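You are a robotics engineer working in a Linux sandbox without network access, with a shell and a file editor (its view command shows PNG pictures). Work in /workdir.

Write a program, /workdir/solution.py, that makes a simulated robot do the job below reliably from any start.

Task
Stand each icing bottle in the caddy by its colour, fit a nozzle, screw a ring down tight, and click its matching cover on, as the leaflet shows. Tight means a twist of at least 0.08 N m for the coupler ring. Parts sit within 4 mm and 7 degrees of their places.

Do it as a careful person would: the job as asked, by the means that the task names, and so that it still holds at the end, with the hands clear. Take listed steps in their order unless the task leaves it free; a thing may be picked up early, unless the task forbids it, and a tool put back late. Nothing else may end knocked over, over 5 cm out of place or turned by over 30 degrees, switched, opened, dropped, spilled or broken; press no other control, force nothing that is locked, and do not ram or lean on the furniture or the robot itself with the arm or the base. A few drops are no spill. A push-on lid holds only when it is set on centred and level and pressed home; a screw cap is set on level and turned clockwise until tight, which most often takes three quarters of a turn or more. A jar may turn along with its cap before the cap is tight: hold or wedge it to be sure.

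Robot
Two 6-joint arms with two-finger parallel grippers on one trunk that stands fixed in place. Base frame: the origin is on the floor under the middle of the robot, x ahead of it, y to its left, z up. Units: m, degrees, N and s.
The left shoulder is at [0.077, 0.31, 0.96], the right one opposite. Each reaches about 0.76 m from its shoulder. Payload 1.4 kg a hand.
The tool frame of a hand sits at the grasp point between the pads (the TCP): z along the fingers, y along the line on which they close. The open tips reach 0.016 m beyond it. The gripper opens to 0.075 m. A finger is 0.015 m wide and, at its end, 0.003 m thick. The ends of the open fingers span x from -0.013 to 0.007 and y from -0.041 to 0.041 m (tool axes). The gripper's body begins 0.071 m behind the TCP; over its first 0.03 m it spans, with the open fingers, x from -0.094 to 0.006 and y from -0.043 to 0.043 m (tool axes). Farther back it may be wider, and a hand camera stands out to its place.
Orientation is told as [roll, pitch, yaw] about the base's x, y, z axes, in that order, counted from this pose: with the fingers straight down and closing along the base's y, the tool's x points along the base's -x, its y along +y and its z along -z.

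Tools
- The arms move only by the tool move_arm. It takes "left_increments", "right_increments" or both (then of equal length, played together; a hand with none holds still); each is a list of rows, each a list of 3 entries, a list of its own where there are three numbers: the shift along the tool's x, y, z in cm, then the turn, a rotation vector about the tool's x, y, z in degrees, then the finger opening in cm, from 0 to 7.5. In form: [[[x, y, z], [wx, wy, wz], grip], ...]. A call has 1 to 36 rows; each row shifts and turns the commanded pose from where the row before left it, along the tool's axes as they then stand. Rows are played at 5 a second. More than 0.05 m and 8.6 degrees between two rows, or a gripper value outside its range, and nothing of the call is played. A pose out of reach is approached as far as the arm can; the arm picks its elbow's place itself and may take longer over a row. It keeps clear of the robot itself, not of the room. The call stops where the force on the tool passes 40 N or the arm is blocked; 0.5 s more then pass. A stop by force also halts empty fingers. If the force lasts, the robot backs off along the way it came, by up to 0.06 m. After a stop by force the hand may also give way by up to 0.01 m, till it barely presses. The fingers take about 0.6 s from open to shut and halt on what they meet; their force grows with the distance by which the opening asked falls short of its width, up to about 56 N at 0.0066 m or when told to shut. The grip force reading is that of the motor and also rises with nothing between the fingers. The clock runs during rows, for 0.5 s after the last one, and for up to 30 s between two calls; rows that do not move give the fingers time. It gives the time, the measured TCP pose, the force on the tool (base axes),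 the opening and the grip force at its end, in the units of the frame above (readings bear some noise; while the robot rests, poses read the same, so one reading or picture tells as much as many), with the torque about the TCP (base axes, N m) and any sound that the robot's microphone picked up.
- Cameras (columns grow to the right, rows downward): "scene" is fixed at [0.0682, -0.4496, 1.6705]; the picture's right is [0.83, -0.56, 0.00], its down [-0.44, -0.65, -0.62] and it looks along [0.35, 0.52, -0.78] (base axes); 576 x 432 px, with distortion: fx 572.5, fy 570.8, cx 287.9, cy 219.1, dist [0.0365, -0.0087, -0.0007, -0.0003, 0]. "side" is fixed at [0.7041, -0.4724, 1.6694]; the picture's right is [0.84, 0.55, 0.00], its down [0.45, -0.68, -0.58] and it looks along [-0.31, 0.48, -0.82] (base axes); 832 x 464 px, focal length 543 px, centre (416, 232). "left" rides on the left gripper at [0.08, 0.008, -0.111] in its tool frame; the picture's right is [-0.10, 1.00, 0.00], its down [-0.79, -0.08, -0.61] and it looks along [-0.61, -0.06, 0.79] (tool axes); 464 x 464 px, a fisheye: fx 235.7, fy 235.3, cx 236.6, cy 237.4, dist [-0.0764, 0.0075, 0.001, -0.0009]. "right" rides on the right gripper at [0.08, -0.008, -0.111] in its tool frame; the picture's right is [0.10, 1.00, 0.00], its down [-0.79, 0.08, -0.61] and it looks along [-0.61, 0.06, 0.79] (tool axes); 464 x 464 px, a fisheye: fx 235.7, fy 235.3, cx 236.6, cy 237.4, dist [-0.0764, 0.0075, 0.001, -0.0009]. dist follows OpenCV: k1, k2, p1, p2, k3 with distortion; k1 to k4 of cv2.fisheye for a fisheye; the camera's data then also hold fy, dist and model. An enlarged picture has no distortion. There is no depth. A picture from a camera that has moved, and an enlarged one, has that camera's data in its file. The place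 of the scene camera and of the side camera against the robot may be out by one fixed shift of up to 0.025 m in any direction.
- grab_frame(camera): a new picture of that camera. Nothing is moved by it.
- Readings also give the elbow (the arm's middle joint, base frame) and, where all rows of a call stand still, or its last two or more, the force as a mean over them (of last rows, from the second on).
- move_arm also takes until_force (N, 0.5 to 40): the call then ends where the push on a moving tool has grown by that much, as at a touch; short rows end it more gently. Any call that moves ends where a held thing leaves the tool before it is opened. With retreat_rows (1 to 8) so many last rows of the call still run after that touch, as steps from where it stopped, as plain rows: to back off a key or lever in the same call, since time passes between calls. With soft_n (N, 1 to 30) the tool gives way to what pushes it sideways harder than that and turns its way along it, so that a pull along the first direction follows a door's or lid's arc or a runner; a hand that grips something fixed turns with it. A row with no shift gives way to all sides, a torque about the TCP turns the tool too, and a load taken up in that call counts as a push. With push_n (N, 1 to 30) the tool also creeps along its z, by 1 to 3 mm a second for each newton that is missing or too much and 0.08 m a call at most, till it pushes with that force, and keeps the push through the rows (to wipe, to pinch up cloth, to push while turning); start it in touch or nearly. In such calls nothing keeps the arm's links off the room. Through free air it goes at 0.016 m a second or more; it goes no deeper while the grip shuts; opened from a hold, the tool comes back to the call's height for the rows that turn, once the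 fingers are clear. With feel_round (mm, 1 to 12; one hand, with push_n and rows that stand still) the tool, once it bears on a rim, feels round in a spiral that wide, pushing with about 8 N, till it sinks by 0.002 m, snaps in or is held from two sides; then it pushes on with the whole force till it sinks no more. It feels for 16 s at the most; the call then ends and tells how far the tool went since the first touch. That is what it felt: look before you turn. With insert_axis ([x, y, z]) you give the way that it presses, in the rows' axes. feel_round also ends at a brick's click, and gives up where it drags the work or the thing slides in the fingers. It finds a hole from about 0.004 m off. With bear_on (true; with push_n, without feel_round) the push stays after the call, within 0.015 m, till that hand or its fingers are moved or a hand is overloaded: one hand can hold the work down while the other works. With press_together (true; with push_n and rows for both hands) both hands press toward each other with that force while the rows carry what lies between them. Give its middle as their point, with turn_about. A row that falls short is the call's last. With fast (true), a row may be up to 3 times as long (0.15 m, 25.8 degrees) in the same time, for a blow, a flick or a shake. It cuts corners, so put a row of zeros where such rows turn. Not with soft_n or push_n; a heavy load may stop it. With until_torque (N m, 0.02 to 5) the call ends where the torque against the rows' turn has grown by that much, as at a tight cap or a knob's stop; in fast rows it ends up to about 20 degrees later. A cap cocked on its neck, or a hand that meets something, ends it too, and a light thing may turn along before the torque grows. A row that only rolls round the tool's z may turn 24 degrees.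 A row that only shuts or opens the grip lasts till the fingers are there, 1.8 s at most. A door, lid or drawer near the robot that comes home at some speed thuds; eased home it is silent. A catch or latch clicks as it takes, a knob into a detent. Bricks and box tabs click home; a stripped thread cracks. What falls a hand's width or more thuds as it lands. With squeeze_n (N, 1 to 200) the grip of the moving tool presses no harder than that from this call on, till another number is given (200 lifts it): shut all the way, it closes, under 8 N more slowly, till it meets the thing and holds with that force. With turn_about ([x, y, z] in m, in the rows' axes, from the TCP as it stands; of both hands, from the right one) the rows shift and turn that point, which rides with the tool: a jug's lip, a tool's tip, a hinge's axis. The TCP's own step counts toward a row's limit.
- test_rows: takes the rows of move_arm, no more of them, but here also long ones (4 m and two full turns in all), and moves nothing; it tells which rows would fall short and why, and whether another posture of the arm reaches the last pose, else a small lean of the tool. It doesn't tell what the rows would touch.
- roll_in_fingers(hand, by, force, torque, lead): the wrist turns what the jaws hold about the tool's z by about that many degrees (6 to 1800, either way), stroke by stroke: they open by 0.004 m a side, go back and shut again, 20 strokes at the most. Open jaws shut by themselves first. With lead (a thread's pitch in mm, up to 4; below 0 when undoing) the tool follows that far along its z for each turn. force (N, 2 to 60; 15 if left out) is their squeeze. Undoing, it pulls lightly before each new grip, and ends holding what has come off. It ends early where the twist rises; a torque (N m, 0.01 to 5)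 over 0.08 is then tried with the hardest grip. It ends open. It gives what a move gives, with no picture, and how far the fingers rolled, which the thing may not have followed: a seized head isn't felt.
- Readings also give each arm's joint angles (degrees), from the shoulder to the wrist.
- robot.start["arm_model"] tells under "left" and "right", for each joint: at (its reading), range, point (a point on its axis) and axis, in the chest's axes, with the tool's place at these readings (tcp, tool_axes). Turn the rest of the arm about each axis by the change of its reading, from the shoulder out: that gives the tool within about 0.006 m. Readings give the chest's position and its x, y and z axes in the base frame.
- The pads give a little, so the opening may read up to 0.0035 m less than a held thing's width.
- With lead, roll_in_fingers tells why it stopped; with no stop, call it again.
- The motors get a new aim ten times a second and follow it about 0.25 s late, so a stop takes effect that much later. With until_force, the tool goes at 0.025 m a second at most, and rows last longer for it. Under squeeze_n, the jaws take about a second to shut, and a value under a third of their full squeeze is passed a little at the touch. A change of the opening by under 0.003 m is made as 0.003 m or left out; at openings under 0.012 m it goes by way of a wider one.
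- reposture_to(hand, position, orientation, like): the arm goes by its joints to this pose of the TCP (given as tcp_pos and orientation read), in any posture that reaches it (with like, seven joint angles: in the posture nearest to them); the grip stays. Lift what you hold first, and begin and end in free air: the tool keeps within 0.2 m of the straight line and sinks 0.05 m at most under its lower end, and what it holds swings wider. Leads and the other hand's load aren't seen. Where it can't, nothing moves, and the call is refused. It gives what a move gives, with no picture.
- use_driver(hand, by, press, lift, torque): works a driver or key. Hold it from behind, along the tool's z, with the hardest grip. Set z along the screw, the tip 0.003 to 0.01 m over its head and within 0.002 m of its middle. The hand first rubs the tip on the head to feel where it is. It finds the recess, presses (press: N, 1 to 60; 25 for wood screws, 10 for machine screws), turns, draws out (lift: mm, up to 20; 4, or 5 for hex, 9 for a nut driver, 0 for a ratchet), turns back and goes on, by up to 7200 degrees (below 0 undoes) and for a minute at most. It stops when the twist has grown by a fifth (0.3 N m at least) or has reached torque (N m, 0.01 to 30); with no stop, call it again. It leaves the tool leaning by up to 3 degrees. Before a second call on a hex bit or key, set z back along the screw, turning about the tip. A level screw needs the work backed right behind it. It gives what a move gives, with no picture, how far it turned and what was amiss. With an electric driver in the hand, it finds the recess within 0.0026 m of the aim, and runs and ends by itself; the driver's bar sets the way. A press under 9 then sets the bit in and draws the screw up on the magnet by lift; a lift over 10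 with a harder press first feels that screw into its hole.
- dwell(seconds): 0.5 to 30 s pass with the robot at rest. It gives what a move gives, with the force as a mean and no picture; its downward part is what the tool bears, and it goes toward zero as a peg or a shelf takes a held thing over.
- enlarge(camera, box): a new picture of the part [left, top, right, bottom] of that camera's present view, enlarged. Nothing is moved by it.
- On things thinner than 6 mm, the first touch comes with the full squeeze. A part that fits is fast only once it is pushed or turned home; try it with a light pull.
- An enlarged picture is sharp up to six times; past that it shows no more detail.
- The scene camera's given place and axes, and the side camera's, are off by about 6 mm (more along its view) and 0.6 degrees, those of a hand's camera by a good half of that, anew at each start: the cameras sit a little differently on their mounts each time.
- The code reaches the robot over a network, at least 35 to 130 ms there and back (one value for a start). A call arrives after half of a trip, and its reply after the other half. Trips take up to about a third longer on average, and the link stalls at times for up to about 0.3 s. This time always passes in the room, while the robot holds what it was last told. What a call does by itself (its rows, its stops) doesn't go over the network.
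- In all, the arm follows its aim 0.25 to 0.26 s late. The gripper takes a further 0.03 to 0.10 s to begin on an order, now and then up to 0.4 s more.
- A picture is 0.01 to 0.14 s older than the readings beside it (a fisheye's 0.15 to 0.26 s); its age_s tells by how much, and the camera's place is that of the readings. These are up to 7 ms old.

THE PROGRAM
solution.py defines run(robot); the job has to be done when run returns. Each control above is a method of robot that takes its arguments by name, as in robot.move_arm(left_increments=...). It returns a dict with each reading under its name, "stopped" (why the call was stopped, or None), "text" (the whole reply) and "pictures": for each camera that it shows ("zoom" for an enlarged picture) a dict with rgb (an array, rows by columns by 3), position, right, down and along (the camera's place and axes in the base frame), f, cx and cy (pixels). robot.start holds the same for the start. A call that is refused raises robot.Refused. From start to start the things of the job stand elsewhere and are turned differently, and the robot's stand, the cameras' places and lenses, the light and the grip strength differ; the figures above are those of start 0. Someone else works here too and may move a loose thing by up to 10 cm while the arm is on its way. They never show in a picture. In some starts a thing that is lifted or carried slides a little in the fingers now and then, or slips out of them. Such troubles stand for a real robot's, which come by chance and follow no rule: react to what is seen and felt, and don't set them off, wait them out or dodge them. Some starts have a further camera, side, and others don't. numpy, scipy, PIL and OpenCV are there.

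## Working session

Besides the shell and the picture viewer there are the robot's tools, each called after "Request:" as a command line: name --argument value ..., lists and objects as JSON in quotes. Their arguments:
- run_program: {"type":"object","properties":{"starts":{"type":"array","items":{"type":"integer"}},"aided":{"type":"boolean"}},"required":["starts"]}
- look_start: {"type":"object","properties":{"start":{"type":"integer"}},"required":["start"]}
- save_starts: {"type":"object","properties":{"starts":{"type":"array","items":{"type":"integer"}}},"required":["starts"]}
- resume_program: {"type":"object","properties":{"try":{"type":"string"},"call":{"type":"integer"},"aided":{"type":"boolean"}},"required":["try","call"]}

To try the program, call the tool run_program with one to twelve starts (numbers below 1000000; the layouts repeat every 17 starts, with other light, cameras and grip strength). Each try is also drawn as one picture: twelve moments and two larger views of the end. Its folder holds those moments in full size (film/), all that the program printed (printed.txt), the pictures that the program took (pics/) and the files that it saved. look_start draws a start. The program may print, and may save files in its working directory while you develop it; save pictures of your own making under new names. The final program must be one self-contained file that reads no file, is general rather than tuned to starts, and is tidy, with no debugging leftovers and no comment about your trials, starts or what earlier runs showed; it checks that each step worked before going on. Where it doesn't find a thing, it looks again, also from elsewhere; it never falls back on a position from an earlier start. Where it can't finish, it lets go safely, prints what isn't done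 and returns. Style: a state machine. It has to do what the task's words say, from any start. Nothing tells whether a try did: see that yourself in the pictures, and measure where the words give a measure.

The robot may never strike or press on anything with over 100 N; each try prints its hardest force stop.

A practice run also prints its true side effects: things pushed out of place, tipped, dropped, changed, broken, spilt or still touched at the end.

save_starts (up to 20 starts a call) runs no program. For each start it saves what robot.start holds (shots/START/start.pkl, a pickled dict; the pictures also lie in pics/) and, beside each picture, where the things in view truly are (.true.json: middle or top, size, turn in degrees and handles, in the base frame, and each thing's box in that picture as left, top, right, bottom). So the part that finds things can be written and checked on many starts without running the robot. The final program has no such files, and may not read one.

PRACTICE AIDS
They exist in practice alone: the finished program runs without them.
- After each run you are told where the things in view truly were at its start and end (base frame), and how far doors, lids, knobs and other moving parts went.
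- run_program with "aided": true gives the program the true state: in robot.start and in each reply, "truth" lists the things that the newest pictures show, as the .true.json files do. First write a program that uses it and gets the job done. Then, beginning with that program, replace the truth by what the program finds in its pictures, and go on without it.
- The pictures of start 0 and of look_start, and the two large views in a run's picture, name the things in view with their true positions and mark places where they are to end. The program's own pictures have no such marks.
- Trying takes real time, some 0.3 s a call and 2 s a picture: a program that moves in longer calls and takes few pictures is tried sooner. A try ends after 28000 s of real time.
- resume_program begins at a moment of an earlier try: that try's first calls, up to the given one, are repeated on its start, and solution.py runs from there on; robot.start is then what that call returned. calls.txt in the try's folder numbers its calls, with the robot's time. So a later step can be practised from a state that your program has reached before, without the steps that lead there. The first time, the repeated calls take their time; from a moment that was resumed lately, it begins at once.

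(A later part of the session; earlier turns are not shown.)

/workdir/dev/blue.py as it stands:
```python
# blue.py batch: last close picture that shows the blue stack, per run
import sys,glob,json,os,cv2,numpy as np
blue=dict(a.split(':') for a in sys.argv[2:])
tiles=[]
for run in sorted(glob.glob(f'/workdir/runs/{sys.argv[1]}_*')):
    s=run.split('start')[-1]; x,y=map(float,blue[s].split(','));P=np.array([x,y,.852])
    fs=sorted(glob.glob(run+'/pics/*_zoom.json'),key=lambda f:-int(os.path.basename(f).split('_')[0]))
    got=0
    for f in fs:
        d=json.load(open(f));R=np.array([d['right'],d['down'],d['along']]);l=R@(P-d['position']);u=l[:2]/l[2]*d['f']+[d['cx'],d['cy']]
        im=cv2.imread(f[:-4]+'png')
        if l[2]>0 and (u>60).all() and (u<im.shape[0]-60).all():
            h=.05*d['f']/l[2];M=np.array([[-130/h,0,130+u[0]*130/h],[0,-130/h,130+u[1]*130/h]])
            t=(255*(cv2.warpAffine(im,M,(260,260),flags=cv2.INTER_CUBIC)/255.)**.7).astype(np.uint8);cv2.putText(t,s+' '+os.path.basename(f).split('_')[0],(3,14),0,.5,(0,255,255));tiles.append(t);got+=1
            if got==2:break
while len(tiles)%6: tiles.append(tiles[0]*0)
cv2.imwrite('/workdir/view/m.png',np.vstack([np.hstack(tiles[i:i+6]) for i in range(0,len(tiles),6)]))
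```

View /workdir/view/m.png

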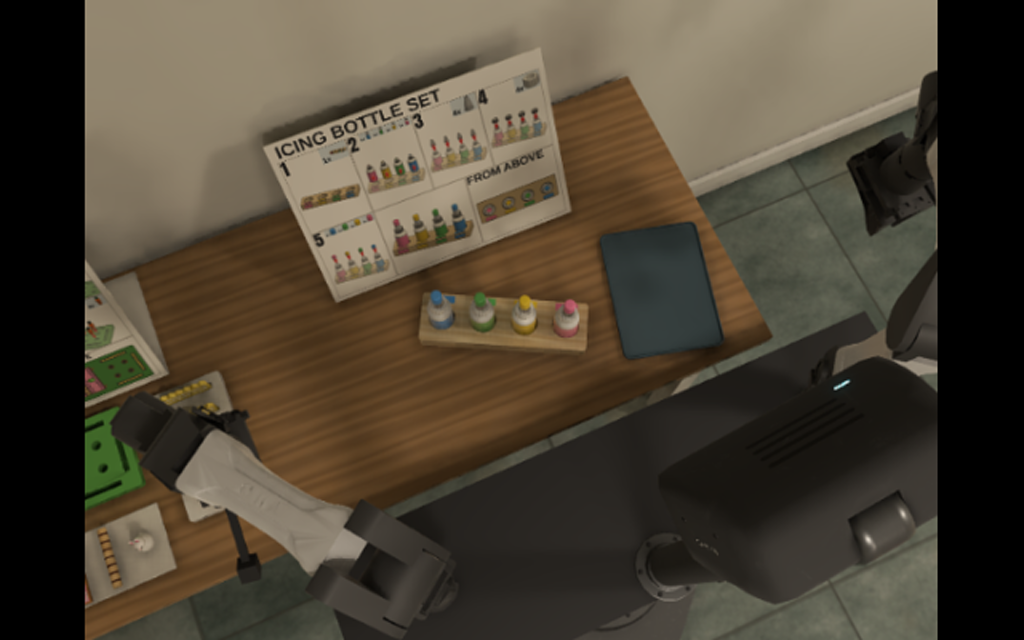

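```bash
cd /workdir && cmp solution.py keep/final_v4.py && echo same
```

```text
same
```

Request:
run_program --starts '[512,513,514,515,516,517,518,519,520,521,522,523]'

```text
start 512: the program ran to its end; ended at 1929 s after 1507 calls; force stops 0; side effects: none; picture: runs/039_start512/film.png
truly, at the start (base frame, m): bottle caddy middle [0.542, 0.113, 0.754], turned -85.0 degrees; pink icing bottle middle [0.356, 0.444, 0.787], turned 150.0 degrees; piping nozzle middle [0.462, -0.129, 0.76], turned -72.0 degrees; yellow icing bottle middle [0.449, 0.282, 0.787], turned -168.0 degrees; piping nozzle middle [0.511, -0.114, 0.76], turned -72.0 degrees; green icing bottle middle [0.405, 0.204, 0.787], turned 80.0 degrees; piping nozzle middle [0.559, -0.098, 0.76], turned -72.0 degrees; blue icing bottle middle [0.453, 0.412, 0.787], turned 97.0 degrees; piping nozzle middle [0.608, -0.082, 0.76], turned -72.0 degrees; coupler ring middle [0.477, -0.177, 0.752], turned -72.0 degrees; pink nozzle cover middle [0.59, -0.193, 0.754], turned -72.0 degrees; coupler ring middle [0.526, -0.161, 0.752], turned -72.0 degrees; yellow nozzle cover middle [0.493, -0.224, 0.754], turned -72.0 degrees; coupler ring middle [0.575, -0.146, 0.752], turned -72.0 degrees; green nozzle cover middle [0.638, -0.178, 0.754], turned -72.0 degrees; coupler ring middle [0.623, -0.13, 0.752], turned -72.0 degrees
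truly, at the end (base frame, m): bottle caddy middle [0.544, 0.114, 0.754], turned -85.0 degrees; pink icing bottle middle [0.535, 0.213, 0.795], turned 68.0 degrees; piping nozzle middle [0.54, 0.148, 0.848], turned -75.0 degrees; yellow icing bottle middle [0.54, 0.148, 0.795], turned 136.0 degrees; piping nozzle middle [0.552, 0.014, 0.848], turned -115.0 degrees; green icing bottle middle [0.546, 0.08, 0.795], turned 21.0 degrees; piping nozzle middle [0.536, 0.213, 0.848], turned -88.0 degrees; blue icing bottle middle [0.552, 0.014, 0.795], turned -11.0 degrees; piping nozzle middle [0.546, 0.08, 0.848], turned -67.0 degrees; coupler ring middle [0.54, 0.148, 0.83], turned 102.0 degrees; pink nozzle cover middle [0.536, 0.213, 0.863], turned 3.0 degrees; coupler ring middle [0.535, 0.213, 0.83], turned 116.0 degrees; yellow nozzle cover middle [0.54, 0.148, 0.863], turned -6.0 degrees; coupler ring middle [0.546, 0.08, 0.83], turned 80.0 degrees; green nozzle cover middle [0.546, 0.08, 0.863], turned -44.0 degrees; coupler ring middle [0.552, 0.014, 0.83], turned 112.0 degrees
fetch: the nozzle is not where it was
lower: a pose is out of the right arm's reach
All four bottles are fitted.

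start 513: the program ran to its end; ended at 1825 s after 1384 calls; force stops 0; side effects: none; picture: runs/039_start513/film.png
truly, at the start (base frame, m): bottle caddy middle [0.482, 0.063, 0.754], turned -75.0 degrees; pink icing bottle middle [0.329, 0.368, 0.787], turned -178.0 degrees; piping nozzle middle [0.372, -0.166, 0.76], turned -97.0 degrees; yellow icing bottle middle [0.378, 0.251, 0.787], turned -86.0 degrees; piping nozzle middle [0.423, -0.172, 0.76], turned -97.0 degrees; green icing bottle middle [0.392, 0.382, 0.787], turned 115.0 degrees; piping nozzle middle [0.473, -0.179, 0.76], turned -97.0 degrees; blue icing bottle middle [0.47, 0.249, 0.787], turned 79.0 degrees; piping nozzle middle [0.524, -0.185, 0.76], turned -97.0 degrees; coupler ring middle [0.366, -0.215, 0.752], turned -97.0 degrees; pink nozzle cover middle [0.461, -0.278, 0.754], turned -97.0 degrees; coupler ring middle [0.416, -0.222, 0.752], turned -97.0 degrees; yellow nozzle cover middle [0.359, -0.265, 0.754], turned -97.0 degrees; coupler ring middle [0.467, -0.228, 0.752], turned -97.0 degrees; green nozzle cover middle [0.511, -0.284, 0.754], turned -97.0 degrees; coupler ring middle [0.518, -0.235, 0.752], turned -97.0 degrees
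truly, at the end (base frame, m): bottle caddy middle [0.483, 0.064, 0.754], turned -75.0 degrees; pink icing bottle middle [0.457, 0.159, 0.795], turned 102.0 degrees; piping nozzle middle [0.509, -0.031, 0.848], turned -132.0 degrees; yellow icing bottle middle [0.476, 0.096, 0.795], turned -151.0 degrees; piping nozzle middle [0.491, 0.03, 0.848], turned -124.0 degrees; green icing bottle middle [0.49, 0.03, 0.795], turned 21.0 degrees; piping nozzle middle [0.476, 0.096, 0.848], turned -116.0 degrees; blue icing bottle middle [0.509, -0.031, 0.795], turned 2.0 degrees; piping nozzle middle [0.457, 0.159, 0.848], turned -105.0 degrees; coupler ring middle [0.509, -0.031, 0.83], turned 51.0 degrees; pink nozzle cover middle [0.457, 0.159, 0.863], turned -53.0 degrees; coupler ring middle [0.49, 0.03, 0.83], turned 61.0 degrees; yellow nozzle cover middle [0.476, 0.096, 0.863], turned -62.0 degrees; coupler ring middle [0.476, 0.096, 0.83], turned 69.0 degrees; green nozzle cover middle [0.491, 0.03, 0.863], turned -63.0 degrees; coupler ring middle [0.457, 0.159, 0.83], turned 76.0 degrees
lower: the ring is held up 6 mm over its place
All four bottles are fitted.

start 514: the program ran to its end; ended at 1856 s after 1424 calls; force stops 0; side effects: none; picture: runs/039_start514/film.png
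truly, at the start (base frame, m): bottle caddy middle [0.513, -0.008, 0.754], turned -85.0 degrees; pink icing bottle middle [0.509, 0.334, 0.787], turned 8.0 degrees; piping nozzle middle [0.321, -0.206, 0.76], turned -92.0 degrees; yellow icing bottle middle [0.514, 0.191, 0.787], turned 64.0 degrees; piping nozzle middle [0.372, -0.207, 0.76], turned -92.0 degrees; green icing bottle middle [0.383, 0.212, 0.787], turned 92.0 degrees; piping nozzle middle [0.423, -0.209, 0.76], turned -92.0 degrees; blue icing bottle middle [0.535, 0.258, 0.787], turned 146.0 degrees; piping nozzle middle [0.474, -0.21, 0.76], turned -92.0 degrees; coupler ring middle [0.319, -0.256, 0.752], turned -92.0 degrees; pink nozzle cover middle [0.42, -0.309, 0.754], turned -92.0 degrees; coupler ring middle [0.37, -0.257, 0.752], turned -92.0 degrees; yellow nozzle cover middle [0.318, -0.306, 0.754], turned -92.0 degrees; coupler ring middle [0.421, -0.259, 0.752], turned -92.0 degrees; green nozzle cover middle [0.471, -0.31, 0.754], turned -92.0 degrees; coupler ring middle [0.472, -0.26, 0.752], turned -92.0 degrees
truly, at the end (base frame, m): bottle caddy middle [0.514, -0.008, 0.754], turned -86.0 degrees; pink icing bottle middle [0.507, 0.091, 0.795], turned -72.0 degrees; piping nozzle middle [0.507, 0.09, 0.848], turned -106.0 degrees; yellow icing bottle middle [0.511, 0.025, 0.795], turned -4.0 degrees; piping nozzle middle [0.52, -0.107, 0.848], turned -130.0 degrees; green icing bottle middle [0.515, -0.042, 0.795], turned 14.0 degrees; piping nozzle middle [0.515, -0.042, 0.848], turned -131.0 degrees; blue icing bottle middle [0.52, -0.107, 0.795], turned 93.0 degrees; piping nozzle middle [0.511, 0.025, 0.848], turned -106.0 degrees; coupler ring middle [0.52, -0.107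, 0.83], turned 64.0 degrees; pink nozzle cover middle [0.507, 0.09, 0.863], turned -50.0 degrees; coupler ring middle [0.515, -0.042, 0.83], turned 59.0 degrees; yellow nozzle cover middle [0.511, 0.025, 0.863], turned -56.0 degrees; coupler ring middle [0.511, 0.025, 0.83], turned 67.0 degrees; green nozzle cover middle [0.515, -0.042, 0.863], turned -62.0 degrees; coupler ring middle [0.507, 0.091, 0.83], turned 72.0 degrees
carry: the planned way no longer suits the nozzle's place
lower: the nozzle is held up 4 mm over its place
All four bottles are fitted.

start 515: the program ran to its end; ended at 1689 s after 1366 calls; force stops 0; side effects: none; picture: runs/039_start515/film.png
truly, at the start (base frame, m): bottle caddy middle [0.527, 0.159, 0.754], turned -94.0 degrees; pink icing bottle middle [0.484, 0.457, 0.787], turned -160.0 degrees; piping nozzle middle [0.397, -0.031, 0.76], turned -97.0 degrees; yellow icing bottle middle [0.525, 0.378, 0.787], turned -109.0 degrees; piping nozzle middle [0.448, -0.037, 0.76], turned -97.0 degrees; green icing bottle middle [0.38, 0.138, 0.787], turned 165.0 degrees; piping nozzle middle [0.498, -0.043, 0.76], turned -97.0 degrees; blue icing bottle middle [0.694, 0.395, 0.787], turned -10.0 degrees; piping nozzle middle [0.549, -0.049, 0.76], turned -97.0 degrees; coupler ring middle [0.391, -0.081, 0.752], turned -97.0 degrees; pink nozzle cover middle [0.487, -0.142, 0.754], turned -97.0 degrees; coupler ring middle [0.442, -0.087, 0.752], turned -97.0 degrees; yellow nozzle cover middle [0.385, -0.13, 0.754], turned -97.0 degrees; coupler ring middle [0.493, -0.092, 0.752], turned -97.0 degrees; green nozzle cover middle [0.537, -0.148, 0.754], turned -97.0 degrees; coupler ring middle [0.543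, -0.098, 0.752], turned -97.0 degrees
truly, at the end (base frame, m): bottle caddy middle [0.526, 0.159, 0.754], turned -94.0 degrees; pink icing bottle middle [0.532, 0.259, 0.795], turned 125.0 degrees; piping nozzle middle [0.519, 0.061, 0.848], turned -120.0 degrees; yellow icing bottle middle [0.527, 0.191, 0.795], turned -179.0 degrees; piping nozzle middle [0.525, 0.128, 0.848], turned -120.0 degrees; green icing bottle middle [0.525, 0.127, 0.795], turned 122.0 degrees; piping nozzle middle [0.527, 0.191, 0.848], turned -117.0 degrees; blue icing bottle middle [0.519, 0.062, 0.795], turned -61.0 degrees; piping nozzle middle [0.532, 0.259, 0.848], turned -103.0 degrees; coupler ring middle [0.519, 0.062, 0.83], turned 61.0 degrees; pink nozzle cover middle [0.532, 0.259, 0.863], turned -53.0 degrees; coupler ring middle [0.525, 0.127, 0.83], turned 60.0 degrees; yellow nozzle cover middle [0.527, 0.191, 0.863], turned -57.0 degrees; coupler ring middle [0.527, 0.191, 0.83], turned 66.0 degrees; green nozzle cover middle [0.525, 0.128, 0.863], turned -73.0 degrees; coupler ring middle [0.532, 0.259, 0.83], turned 69.0 degrees
All four bottles are fitted.

start 516: the program ran to its end; ended at 2206 s after 1741 calls; force stops 0; side effects: none; picture: runs/039_start516/film.png
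truly, at the start (base frame, m): bottle caddy middle [0.612, -0.049, 0.754], turned -85.0 degrees; pink icing bottle middle [0.445, 0.134, 0.787], turned -55.0 degrees; piping nozzle middle [0.413, -0.244, 0.76], turned -92.0 degrees; yellow icing bottle middle [0.515, 0.173, 0.787], turned 25.0 degrees; piping nozzle middle [0.464, -0.247, 0.76], turned -92.0 degrees; green icing bottle middle [0.419, -0.029, 0.787], turned -94.0 degrees; piping nozzle middle [0.515, -0.249, 0.76], turned -92.0 degrees; blue icing bottle middle [0.623, 0.228, 0.787], turned -109.0 degrees; piping nozzle middle [0.566, -0.251, 0.76], turned -92.0 degrees; coupler ring middle [0.411, -0.294, 0.752], turned -92.0 degrees; pink nozzle cover middle [0.511, -0.348, 0.754], turned -92.0 degrees; coupler ring middle [0.462, -0.296, 0.752], turned -92.0 degrees; yellow nozzle cover middle [0.409, -0.344, 0.754], turned -92.0 degrees; coupler ring middle [0.513, -0.299, 0.752], turned -92.0 degrees; green nozzle cover middle [0.562, -0.351, 0.754], turned -92.0 degrees; coupler ring middle [0.564, -0.301, 0.752], turned -92.0 degrees
truly, at the end (base frame, m): bottle caddy middle [0.606, -0.05, 0.754], turned -87.0 degrees; pink icing bottle middle [0.599, 0.048, 0.795], turned -83.0 degrees; piping nozzle middle [0.613, -0.149, 0.848], turned -99.0 degrees; yellow icing bottle middle [0.602, -0.018, 0.795], turned -12.0 degrees; piping nozzle middle [0.608, -0.082, 0.848], turned -77.0 degrees; green icing bottle middle [0.608, -0.083, 0.795], turned -124.0 degrees; piping nozzle middle [0.602, -0.019, 0.848], turned -93.0 degrees; blue icing bottle middle [0.613, -0.149, 0.795], turned 174.0 degrees; piping nozzle middle [0.6, 0.049, 0.848], turned -60.0 degrees; coupler ring middle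 [0.599, 0.048, 0.83], turned 115.0 degrees; pink nozzle cover middle [0.6, 0.049, 0.863], turned -48.0 degrees; coupler ring middle [0.613, -0.149, 0.83], turned 84.0 degrees; yellow nozzle cover middle [0.602, -0.019, 0.863], turned -58.0 degrees; coupler ring middle [0.608, -0.083, 0.83], turned 95.0 degrees; green nozzle cover middle [0.608, -0.082, 0.863], turned -62.0 degrees; coupler ring middle [0.602, -0.018, 0.83], turned 112.0 degrees
lower: the blue bottle is held up 15 mm over its place
lower: the ring is held up 5 mm over its place
All four bottles are fitted.

start 517: the program ran to its end; ended at 1951 s after 1443 calls; force stops 0; side effects: none; picture: runs/039_start517/film.png
truly, at the start (base frame, m): bottle caddy middle [0.479, 0.049, 0.754], turned -83.0 degrees; pink icing bottle middle [0.454, 0.355, 0.787], turned 25.0 degrees; piping nozzle middle [0.342, -0.169, 0.76], turned -91.0 degrees; yellow icing bottle middle [0.506, 0.255, 0.787], turned 152.0 degrees; piping nozzle middle [0.393, -0.17, 0.76], turned -91.0 degrees; green icing bottle middle [0.317, 0.238, 0.787], turned 48.0 degrees; piping nozzle middle [0.444, -0.171, 0.76], turned -91.0 degrees; blue icing bottle middle [0.6, 0.379, 0.787], turned -115.0 degrees; piping nozzle middle [0.495, -0.172, 0.76], turned -91.0 degrees; coupler ring middle [0.342, -0.219, 0.752], turned -91.0 degrees; pink nozzle cover middle [0.443, -0.271, 0.754], turned -91.0 degrees; coupler ring middle [0.393, -0.22, 0.752], turned -91.0 degrees; yellow nozzle cover middle [0.341, -0.269, 0.754], turned -91.0 degrees; coupler ring middle [0.443, -0.221, 0.752], turned -91.0 degrees; green nozzle cover middle [0.494, -0.272, 0.754], turned -91.0 degrees; coupler ring middle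 [0.494, -0.222, 0.752], turned -91.0 degrees
truly, at the end (base frame, m): bottle caddy middle [0.478, 0.051, 0.754], turned -83.0 degrees; pink icing bottle middle [0.467, 0.151, 0.795], turned -63.0 degrees; piping nozzle middle [0.49, -0.045, 0.848], turned 175.0 degrees; yellow icing bottle middle [0.473, 0.083, 0.795], turned 72.0 degrees; piping nozzle middle [0.483, 0.02, 0.848], turned -123.0 degrees; green icing bottle middle [0.483, 0.02, 0.795], turned -29.0 degrees; piping nozzle middle [0.473, 0.083, 0.848], turned -124.0 degrees; blue icing bottle middle [0.489, -0.046, 0.795], turned 92.0 degrees; piping nozzle middle [0.467, 0.15, 0.848], turned -115.0 degrees; coupler ring middle [0.489, -0.046, 0.83], turned -3.0 degrees; pink nozzle cover middle [0.467, 0.15, 0.863], turned -47.0 degrees; coupler ring middle [0.483, 0.02, 0.83], turned 54.0 degrees; yellow nozzle cover middle [0.473, 0.083, 0.863], turned -54.0 degrees; coupler ring middle [0.473, 0.083, 0.83], turned 59.0 degrees; green nozzle cover middle [0.483, 0.02, 0.863], turned -58.0 degrees; coupler ring middle [0.467, 0.151, 0.83], turned 61.0 degrees
lower: the nozzle is held up 9 mm over its place
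carry: the planned way no longer suits the blue cover's place
All four bottles are fitted.

start 518: the program ran to its end; ended at 1729 s after 1378 calls; force stops 0; side effects: none; picture: runs/039_start518/film.png
truly, at the start (base frame, m): bottle caddy middle [0.454, 0.005, 0.754], turned -90.0 degrees; pink icing bottle middle [0.338, 0.211, 0.787], turned -108.0 degrees; piping nozzle middle [0.288, -0.241, 0.76], turned -89.0 degrees; yellow icing bottle middle [0.406, 0.226, 0.787], turned -37.0 degrees; piping nozzle middle [0.339, -0.24, 0.76], turned -89.0 degrees; green icing bottle middle [0.275, 0.015, 0.787], turned 5.0 degrees; piping nozzle middle [0.39, -0.239, 0.76], turned -89.0 degrees; blue icing bottle middle [0.485, 0.345, 0.787], turned 82.0 degrees; piping nozzle middle [0.441, -0.238, 0.76], turned -89.0 degrees; coupler ring middle [0.289, -0.291, 0.752], turned -89.0 degrees; pink nozzle cover middle [0.392, -0.339, 0.754], turned -89.0 degrees; coupler ring middle [0.34, -0.29, 0.752], turned -89.0 degrees; yellow nozzle cover middle [0.29, -0.341, 0.754], turned -89.0 degrees; coupler ring middle [0.391, -0.289, 0.752], turned -89.0 degrees; green nozzle cover middle [0.443, -0.338, 0.754], turned -89.0 degrees; coupler ring middle [0.442, -0.288, 0.752], turned -89.0 degrees
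truly, at the end (base frame, m): bottle caddy middle [0.453, 0.006, 0.754], turned -90.0 degrees; pink icing bottle middle [0.453, 0.106, 0.795], turned 139.0 degrees; piping nozzle middle [0.452, -0.093, 0.848], turned -152.0 degrees; yellow icing bottle middle [0.455, 0.04, 0.795], turned -116.0 degrees; piping nozzle middle [0.454, -0.027, 0.848], turned -129.0 degrees; green icing bottle middle [0.453, -0.027, 0.795], turned -42.0 degrees; piping nozzle middle [0.456, 0.04, 0.848], turned -112.0 degrees; blue icing bottle middle [0.452, -0.094, 0.795], turned -58.0 degrees; piping nozzle middle [0.453, 0.106, 0.848], turned -158.0 degrees; coupler ring middle [0.452, -0.094, 0.83], turned 26.0 degrees; pink nozzle cover middle [0.453, 0.106, 0.863], turned -36.0 degrees; coupler ring middle [0.453, -0.027, 0.83], turned 64.0 degrees; yellow nozzle cover middle [0.456, 0.04, 0.863], turned -98.0 degrees; coupler ring middle [0.455, 0.04, 0.83], turned 71.0 degrees; green nozzle cover middle [0.454, -0.027, 0.863], turned -42.0 degrees; coupler ring middle [0.453, 0.106, 0.83], turned 34.0 degrees
lower: the ring is held up 4 mm over its place
All four bottles are fitted.

start 519: the program ran to its end; ended at 1896 s after 1492 calls; force stops 0; side effects: none; picture: runs/039_start519/film.png
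truly, at the start (base frame, m): bottle caddy middle [0.52, 0.085, 0.754], turned -94.0 degrees; pink icing bottle middle [0.364, 0.429, 0.787], turned 55.0 degrees; piping nozzle middle [0.367, -0.126, 0.76], turned -94.0 degrees; yellow icing bottle middle [0.568, 0.334, 0.787], turned 165.0 degrees; piping nozzle middle [0.418, -0.13, 0.76], turned -94.0 degrees; green icing bottle middle [0.377, 0.15, 0.787], turned 166.0 degrees; piping nozzle middle [0.468, -0.134, 0.76], turned -94.0 degrees; blue icing bottle middle [0.649, 0.421, 0.787], turned 36.0 degrees; piping nozzle middle [0.519, -0.138, 0.76], turned -94.0 degrees; coupler ring middle [0.363, -0.176, 0.752], turned -94.0 degrees; pink nozzle cover middle [0.461, -0.234, 0.754], turned -94.0 degrees; coupler ring middle [0.414, -0.18, 0.752], turned -94.0 degrees; yellow nozzle cover middle [0.359, -0.226, 0.754], turned -94.0 degrees; coupler ring middle [0.465, -0.184, 0.752], turned -94.0 degrees; green nozzle cover middle [0.512, -0.238, 0.754], turned -94.0 degrees; coupler ring middle [0.516, -0.188, 0.752], turned -94.0 degrees
truly, at the end (base frame, m): bottle caddy middle [0.519, 0.085, 0.754], turned -94.0 degrees; pink icing bottle middle [0.526, 0.185, 0.795], turned -35.0 degrees; piping nozzle middle [0.512, -0.014, 0.848], turned -132.0 degrees; yellow icing bottle middle [0.521, 0.118, 0.795], turned 83.0 degrees; piping nozzle middle [0.519, 0.053, 0.848], turned -124.0 degrees; green icing bottle middle [0.518, 0.053, 0.795], turned 96.0 degrees; piping nozzle middle [0.521, 0.118, 0.848], turned -124.0 degrees; blue icing bottle middle [0.512, -0.015, 0.795], turned -71.0 degrees; piping nozzle middle [0.525, 0.184, 0.848], turned -111.0 degrees; coupler ring middle [0.512,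 -0.015, 0.83], turned 48.0 degrees; pink nozzle cover middle [0.525, 0.184, 0.863], turned -55.0 degrees; coupler ring middle [0.518, 0.053, 0.83], turned 59.0 degrees; yellow nozzle cover middle [0.521, 0.118, 0.863], turned -70.0 degrees; coupler ring middle [0.521, 0.118, 0.83], turned 56.0 degrees; green nozzle cover middle [0.519, 0.053, 0.863], turned -66.0 degrees; coupler ring middle [0.526, 0.185, 0.83], turned 67.0 degrees
carry: the left arm stopped: stopped in row 6 (left hand): the held thing left the tool; the commanded pose is now the measured one
fetch: the blue cover is not where it was
All four bottles are fitted.

start 520: the program ran to its end; ended at 1872 s after 1501 calls; force stops 0; side effects: none; picture: runs/039_start520/film.png
truly, at the start (base frame, m): bottle caddy middle [0.538, 0.096, 0.754], turned -86.0 degrees; pink icing bottle middle [0.503, 0.374, 0.787], turned 27.0 degrees; piping nozzle middle [0.424, -0.115, 0.76], turned -94.0 degrees; yellow icing bottle middle [0.503, 0.294, 0.787], turned 175.0 degrees; piping nozzle middle [0.475, -0.118, 0.76], turned -94.0 degrees; green icing bottle middle [0.43, 0.369, 0.787], turned -98.0 degrees; piping nozzle middle [0.525, -0.121, 0.76], turned -94.0 degrees; blue icing bottle middle [0.517, 0.498, 0.787], turned -26.0 degrees; piping nozzle middle [0.576, -0.125, 0.76], turned -94.0 degrees; coupler ring middle [0.42, -0.164, 0.752], turned -94.0 degrees; pink nozzle cover middle [0.519, -0.221, 0.754], turned -94.0 degrees; coupler ring middle [0.471, -0.168, 0.752], turned -94.0 degrees; yellow nozzle cover middle [0.417, -0.214, 0.754], turned -94.0 degrees; coupler ring middle [0.522, -0.171, 0.752], turned -94.0 degrees; green nozzle cover middle [0.57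, -0.224, 0.754], turned -94.0 degrees; coupler ring middle [0.573, -0.174, 0.752], turned -94.0 degrees
truly, at the end (base frame, m): bottle caddy middle [0.538, 0.095, 0.754], turned -87.0 degrees; pink icing bottle middle [0.531, 0.195, 0.795], turned -57.0 degrees; piping nozzle middle [0.538, 0.062, 0.848], turned -140.0 degrees; yellow icing bottle middle [0.537, 0.129, 0.795], turned 125.0 degrees; piping nozzle middle [0.537, 0.129, 0.848], turned -110.0 degrees; green icing bottle middle [0.538, 0.062, 0.795], turned 173.0 degrees; piping nozzle middle [0.531, 0.195, 0.848], turned -127.0 degrees; blue icing bottle middle [0.544, -0.003, 0.795], turned -145.0 degrees; piping nozzle middle [0.545, -0.003, 0.848], turned -118.0 degrees; coupler ring middle [0.544, -0.003, 0.83], turned 54.0 degrees; pink nozzle cover middle [0.531, 0.195, 0.863], turned -23.0 degrees; coupler ring middle [0.537, 0.129, 0.83], turned 69.0 degrees; yellow nozzle cover middle [0.537, 0.129, 0.863], turned -59.0 degrees; coupler ring middle [0.531, 0.195, 0.83], turned 57.0 degrees; green nozzle cover middle [0.538, 0.062, 0.863], turned -66.0 degrees; coupler ring middle [0.538, 0.062, 0.83], turned 42.0 degrees
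lower: the nozzle is held up 8 mm over its place
lower: a pose is out of the right arm's reach
All four bottles are fitted.

start 521: the program ran to its end; ended at 1896 s after 1398 calls; force stops 0; side effects: none; picture: runs/039_start521/film.png
truly, at the start (base frame, m): bottle caddy middle [0.514, 0.105, 0.754], turned -92.0 degrees; pink icing bottle middle [0.331, 0.486, 0.787], turned -109.0 degrees; piping nozzle middle [0.324, -0.091, 0.76], turned -90.0 degrees; yellow icing bottle middle [0.4, 0.165, 0.787], turned -131.0 degrees; piping nozzle middle [0.375, -0.092, 0.76], turned -90.0 degrees; green icing bottle middle [0.369, 0.282, 0.787], turned -180.0 degrees; piping nozzle middle [0.426, -0.092, 0.76], turned -90.0 degrees; blue icing bottle middle [0.504, 0.41, 0.787], turned -91.0 degrees; piping nozzle middle [0.477, -0.092, 0.76], turned -90.0 degrees; coupler ring middle [0.323, -0.141, 0.752], turned -90.0 degrees; pink nozzle cover middle [0.425, -0.192, 0.754], turned -90.0 degrees; coupler ring middle [0.374, -0.142, 0.752], turned -90.0 degrees; yellow nozzle cover middle [0.323, -0.191, 0.754], turned -90.0 degrees; coupler ring middle [0.425, -0.142, 0.752], turned -90.0 degrees; green nozzle cover middle [0.476, -0.192, 0.754], turned -90.0 degrees; coupler ring middle [0.476, -0.142, 0.752], turned -90.0 degrees
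truly, at the end (base frame, m): bottle caddy middle [0.515, 0.105, 0.754], turned -92.0 degrees; pink icing bottle middle [0.517, 0.204, 0.795], turned 155.0 degrees; piping nozzle middle [0.515, 0.14, 0.848], turned -161.0 degrees; yellow icing bottle middle [0.515, 0.14, 0.795], turned 124.0 degrees; piping nozzle middle [0.51, 0.006, 0.848], turned -124.0 degrees; green icing bottle middle [0.514, 0.072, 0.795], turned -49.0 degrees; piping nozzle middle [0.514, 0.072, 0.848], turned 64.0 degrees; blue icing bottle middle [0.51, 0.005, 0.795], turned -173.0 degrees; piping nozzle middle [0.516, 0.205, 0.848], turned -110.0 degrees; coupler ring middle [0.51, 0.005, 0.83], turned 59.0 degrees; pink nozzle cover middle [0.516, 0.205, 0.863], turned -50.0 degrees; coupler ring middle [0.514, 0.072, 0.83], turned -89.0 degrees; yellow nozzle cover middle [0.515, 0.14, 0.863], turned -48.0 degrees; coupler ring middle [0.515, 0.14, 0.83], turned 13.0 degrees; green nozzle cover middle [0.514, 0.072, 0.863], turned -65.0 degrees; coupler ring middle [0.517, 0.204, 0.83], turned 74.0 degrees
fetch: the nozzle is not where it was
All four bottles are fitted.

start 522: the program ran to its end; ended at 1965 s after 1589 calls; force stops 0; side effects: none; picture: runs/039_start522/film.png
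truly, at the start (base frame, m): bottle caddy middle [0.436, 0.073, 0.754], turned -72.0 degrees; pink icing bottle middle [0.457, 0.421, 0.787], turned -57.0 degrees; piping nozzle middle [0.325, -0.128, 0.76], turned -93.0 degrees; yellow icing bottle middle [0.431, 0.257, 0.787], turned -110.0 degrees; piping nozzle middle [0.376, -0.131, 0.76], turned -93.0 degrees; green icing bottle middle [0.305, 0.181, 0.787], turned -124.0 degrees; piping nozzle middle [0.427, -0.133, 0.76], turned -93.0 degrees; blue icing bottle middle [0.547, 0.353, 0.787], turned -88.0 degrees; piping nozzle middle [0.478, -0.136, 0.76], turned -93.0 degrees; coupler ring middle [0.323, -0.178, 0.752], turned -93.0 degrees; pink nozzle cover middle [0.422, -0.233, 0.754], turned -93.0 degrees; coupler ring middle [0.374, -0.181, 0.752], turned -93.0 degrees; yellow nozzle cover middle [0.32, -0.228, 0.754], turned -93.0 degrees; coupler ring middle [0.425, -0.183, 0.752], turned -93.0 degrees; green nozzle cover middle [0.473, -0.236, 0.754], turned -93.0 degrees; coupler ring middle [0.475, -0.186, 0.752], turned -93.0 degrees
truly, at the end (base frame, m): bottle caddy middle [0.436, 0.074, 0.754], turned -73.0 degrees; pink icing bottle middle [0.407, 0.17, 0.795], turned -149.0 degrees; piping nozzle middle [0.464, -0.02, 0.848], turned -126.0 degrees; yellow icing bottle middle [0.424, 0.107, 0.795], turned 179.0 degrees; piping nozzle middle [0.445, 0.044, 0.848], turned -125.0 degrees; green icing bottle middle [0.445, 0.044, 0.795], turned 163.0 degrees; piping nozzle middle [0.425, 0.107, 0.848], turned -120.0 degrees; blue icing bottle middle [0.464, -0.02, 0.795], turned 173.0 degrees; piping nozzle middle [0.407, 0.17, 0.848], turned -128.0 degrees; coupler ring middle [0.464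, -0.02, 0.83], turned 54.0 degrees; pink nozzle cover middle [0.407, 0.17, 0.863], turned -51.0 degrees; coupler ring middle [0.445, 0.044, 0.83], turned 57.0 degrees; yellow nozzle cover middle [0.425, 0.107, 0.863], turned -56.0 degrees; coupler ring middle [0.424, 0.107, 0.83], turned 67.0 degrees; green nozzle cover middle [0.445, 0.044, 0.863], turned -61.0 degrees; coupler ring middle [0.407, 0.17, 0.83], turned 72.0 degrees
lower: the ring is held up 4 mm over its place
All four bottles are fitted.

start 523: the program ran to its end; ended at 1737 s after 1314 calls; force stops 0; side effects: none; picture: runs/039_start523/film.png
truly, at the start (base frame, m): bottle caddy middle [0.401, -0.05, 0.754], turned -79.0 degrees; pink icing bottle middle [0.318, 0.203, 0.787], turned -137.0 degrees; piping nozzle middle [0.33, -0.274, 0.76], turned -94.0 degrees; yellow icing bottle middle [0.43, 0.133, 0.787], turned -124.0 degrees; piping nozzle middle [0.381, -0.278, 0.76], turned -94.0 degrees; green icing bottle middle [0.288, 0.135, 0.787], turned -162.0 degrees; piping nozzle middle [0.432, -0.282, 0.76], turned -94.0 degrees; blue icing bottle middle [0.432, 0.292, 0.787], turned 21.0 degrees; piping nozzle middle [0.483, -0.285, 0.76], turned -94.0 degrees; coupler ring middle [0.327, -0.324, 0.752], turned -94.0 degrees; pink nozzle cover middle [0.425, -0.381, 0.754], turned -94.0 degrees; coupler ring middle [0.378, -0.328, 0.752], turned -94.0 degrees; yellow nozzle cover middle [0.323, -0.374, 0.754], turned -94.0 degrees; coupler ring middle [0.428, -0.332, 0.752], turned -94.0 degrees; green nozzle cover middle [0.476, -0.385, 0.754], turned -94.0 degrees; coupler ring middle [0.479, -0.335, 0.752], turned -94.0 degrees
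truly, at the end (base frame, m): bottle caddy middle [0.4, -0.049, 0.754], turned -80.0 degrees; pink icing bottle middle [0.383, 0.047, 0.795], turned 155.0 degrees; piping nozzle middle [0.416, -0.148, 0.848], turned -133.0 degrees; yellow icing bottle middle [0.395, -0.015, 0.795], turned 168.0 degrees; piping nozzle middle [0.406, -0.082, 0.848], turned -133.0 degrees; green icing bottle middle [0.407, -0.081, 0.795], turned 108.0 degrees; piping nozzle middle [0.395, -0.015, 0.848], turned -104.0 degrees; blue icing bottle middle [0.417, -0.148, 0.795], turned -85.0 degrees; piping nozzle middle [0.383, 0.048, 0.848], turned -94.0 degrees; coupler ring middle [0.383, 0.047, 0.83], turned 96.0 degrees; pink nozzle cover middle [0.383, 0.048, 0.863], turned -30.0 degrees; coupler ring middle [0.417, -0.148, 0.83], turned 59.0 degrees; yellow nozzle cover middle [0.395, -0.015, 0.863], turned -36.0 degrees; coupler ring middle [0.407, -0.081, 0.83], turned 64.0 degrees; green nozzle cover middle [0.406, -0.082, 0.863], turned -47.0 degrees; coupler ring middle [0.395, -0.015, 0.83], turned 74.0 degrees
fetch: the ring is not where it was
All four bottles are fitted.
```

```bash
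cd /workdir && python3 dev/blue.py 039 512:.552,.014 513:.509,-.031 514:.52,-.107 515:.519,.062 516:.613,-.149 517:.489,-.046 518:.452,-.094 519:.512,-.015 520:.544,-.003 521:.51,.005 522:.464,-.02 523:.417,-.148; sed -n '30,34p' runs/039_start519/calls.txt | cut -c1-250; grep -c "until_torque" runs/039_start519/calls.txt; grep -i "left the tool" runs/039_start519/calls.txt | cut -c1-250
```

```text
30 47.7 s dwell
31 47.8 s enlarge
32 48.6 s move_arm
33 49.4 s move_arm
34 51.6 s move_arm
0
```

View /workdir/view/m.png

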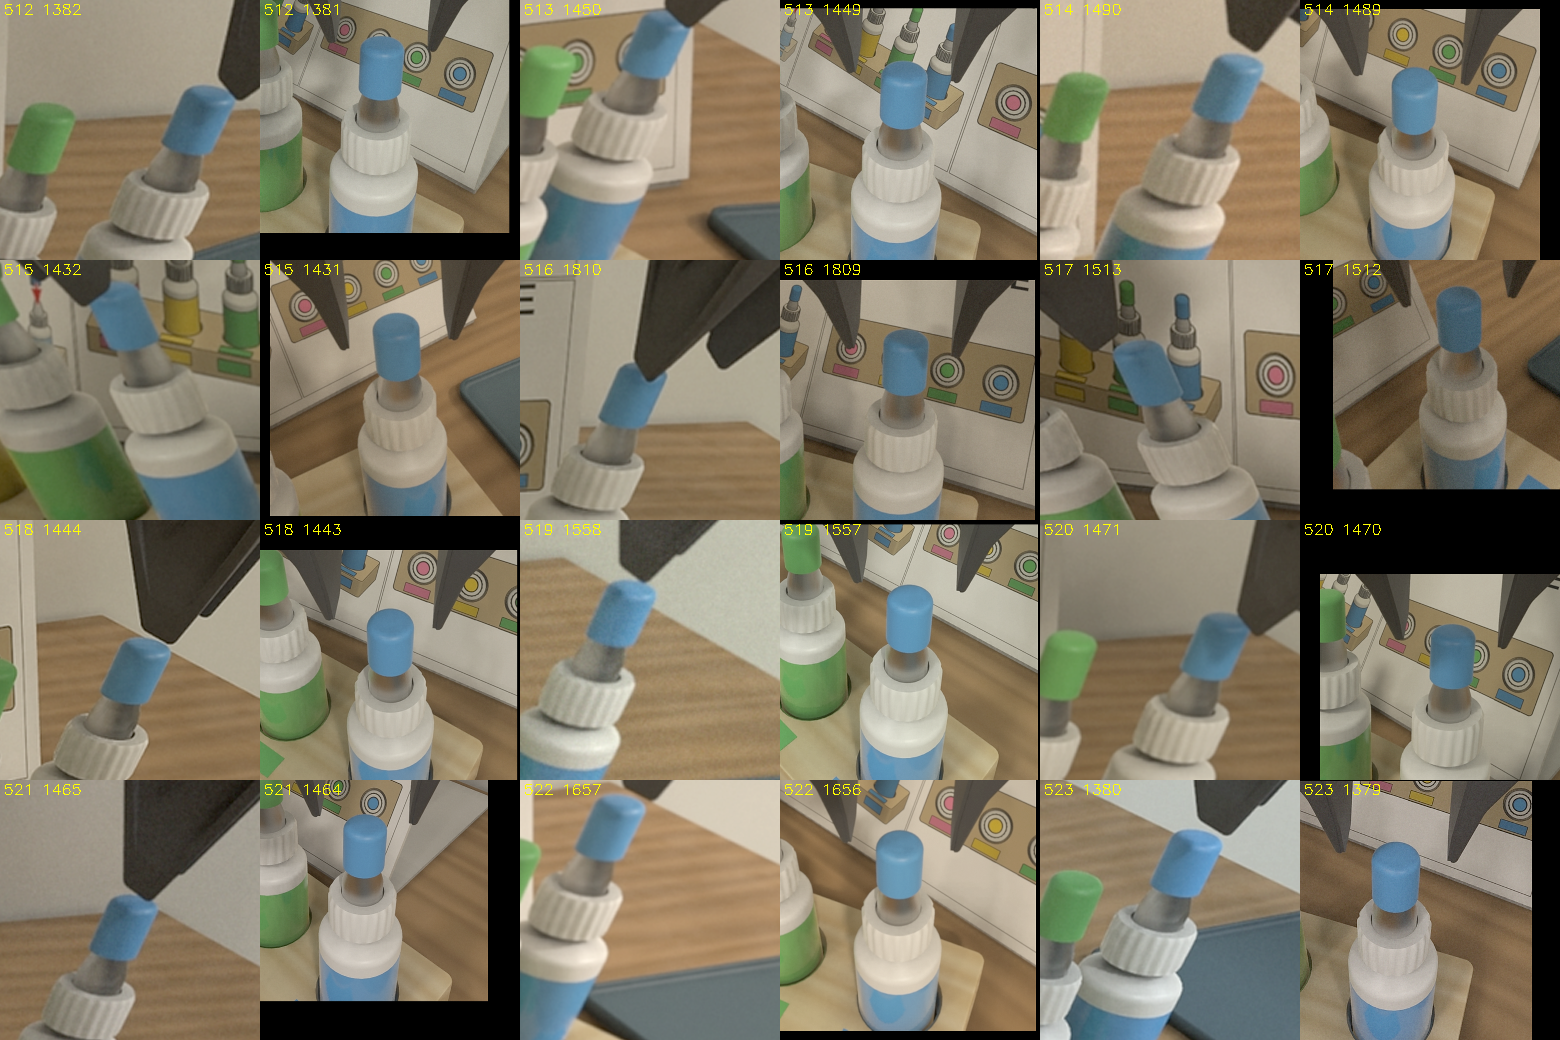

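```bash
cd /workdir && cmp solution.py keep/final_v4.py && echo same && python3 -m py_compile solution.py && wc -l solution.py && ls && grep -n "open(\|pickle\|np.load\|imread\|truth" solution.py | head
```

```text
same
2327 solution.py
__pycache__
dev
keep
log.txt
pics
runs
shots
solution.py
src
src_old_ctx1
start0
view
```

```bash
cd /workdir && ls runs | tail -30; for d in runs/*03[89]*; do echo $d; ls $d | head -20; done 2>/dev/null | head -60
```

```text
037_start405
037_start407
037_start408
037_start409
037_start410
037_start411
038_start500
038_start501
038_start502
038_start503
038_start504
038_start505
038_start506
038_start507
038_start508
038_start509
038_start510
038_start511
039_start512
039_start513
039_start514
039_start515
039_start516
039_start517
039_start518
039_start519
039_start520
039_start521
039_start522
039_start523
runs/038_start500
calls.txt
film
film.png
pics
printed.txt
solution.py
runs/038_start501
calls.txt
film
film.png
pics
printed.txt
solution.py
runs/038_start502
calls.txt
film
film.png
pics
printed.txt
solution.py
runs/038_start503
calls.txt
film
film.png
pics
printed.txt
solution.py
runs/038_start504
calls.txt
film
film.png
pics
printed.txt
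solution.py
runs/038_start505
calls.txt
film
film.png
pics
printed.txt
solution.py
runs/038_start506
calls.txt
film
film.png
pics
printed.txt
solution.py
runs/038_start507
calls.txt
film
film.png
pics
printed.txt
solution.py
runs/038_start508
calls.txt
film
film.png
```

```bash
cd /workdir && for d in runs/038_* runs/039_*; do cmp -s $d/solution.py solution.py && s=same || s=DIFF; echo "== $d $s"; cat $d/printed.txt | cut -c1-170 | head -20; done
```

```text
== runs/038_start500 same
fetch: the blue cover is not where it was
carry: the planned way no longer suits the blue cover's place
All four bottles are fitted.
== runs/038_start501 same
lower: the nozzle is held up 9 mm over its place
All four bottles are fitted.
== runs/038_start502 same
fetch: the ring is not where it was
lower: the ring is held up 4 mm over its place
All four bottles are fitted.
== runs/038_start503 same
All four bottles are fitted.
== runs/038_start504 same
All four bottles are fitted.
== runs/038_start505 same
fetch: the ring is not where it was
carry: the planned way no longer suits the green cover's place
All four bottles are fitted.
== runs/038_start506 same
All four bottles are fitted.
== runs/038_start507 same
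lower: the ring is held up 4 mm over its place
All four bottles are fitted.
== runs/038_start508 same
lower: the ring is held up 5 mm over its place
carry: the planned way no longer suits the green cover's place
All four bottles are fitted.
== runs/038_start509 same
lower: the ring is held up 4 mm over its place
All four bottles are fitted.
== runs/038_start510 same
lower: the green cover is held up 10 mm over its place
All four bottles are fitted.
== runs/038_start511 same
fetch: the nozzle is not where it was
All four bottles are fitted.
== runs/039_start512 same
fetch: the nozzle is not where it was
lower: a pose is out of the right arm's reach
All four bottles are fitted.
== runs/039_start513 same
lower: the ring is held up 6 mm over its place
All four bottles are fitted.
== runs/039_start514 same
carry: the planned way no longer suits the nozzle's place
lower: the nozzle is held up 4 mm over its place
All four bottles are fitted.
== runs/039_start515 same
All four bottles are fitted.
== runs/039_start516 same
lower: the blue bottle is held up 15 mm over its place
lower: the ring is held up 5 mm over its place
All four bottles are fitted.
== runs/039_start517 same
lower: the nozzle is held up 9 mm over its place
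carry: the planned way no longer suits the blue cover's place
All four bottles are fitted.
== runs/039_start518 same
lower: the ring is held up 4 mm over its place
All four bottles are fitted.
== runs/039_start519 same
carry: the left arm stopped: stopped in row 6 (left hand): the held thing left the tool; the commanded pose is now the measured one
fetch: the blue cover is not where it was
All four bottles are fitted.
== runs/039_start520 same
lower: the nozzle is held up 8 mm over its place
lower: a pose is out of the right arm's reach
All four bottles are fitted.
== runs/039_start521 same
fetch: the nozzle is not where it was
All four bottles are fitted.
== runs/039_start522 same
lower: the ring is held up 4 mm over its place
All four bottles are fitted.
== runs/039_start523 same
fetch: the ring is not where it was
All four bottles are fitted.
```

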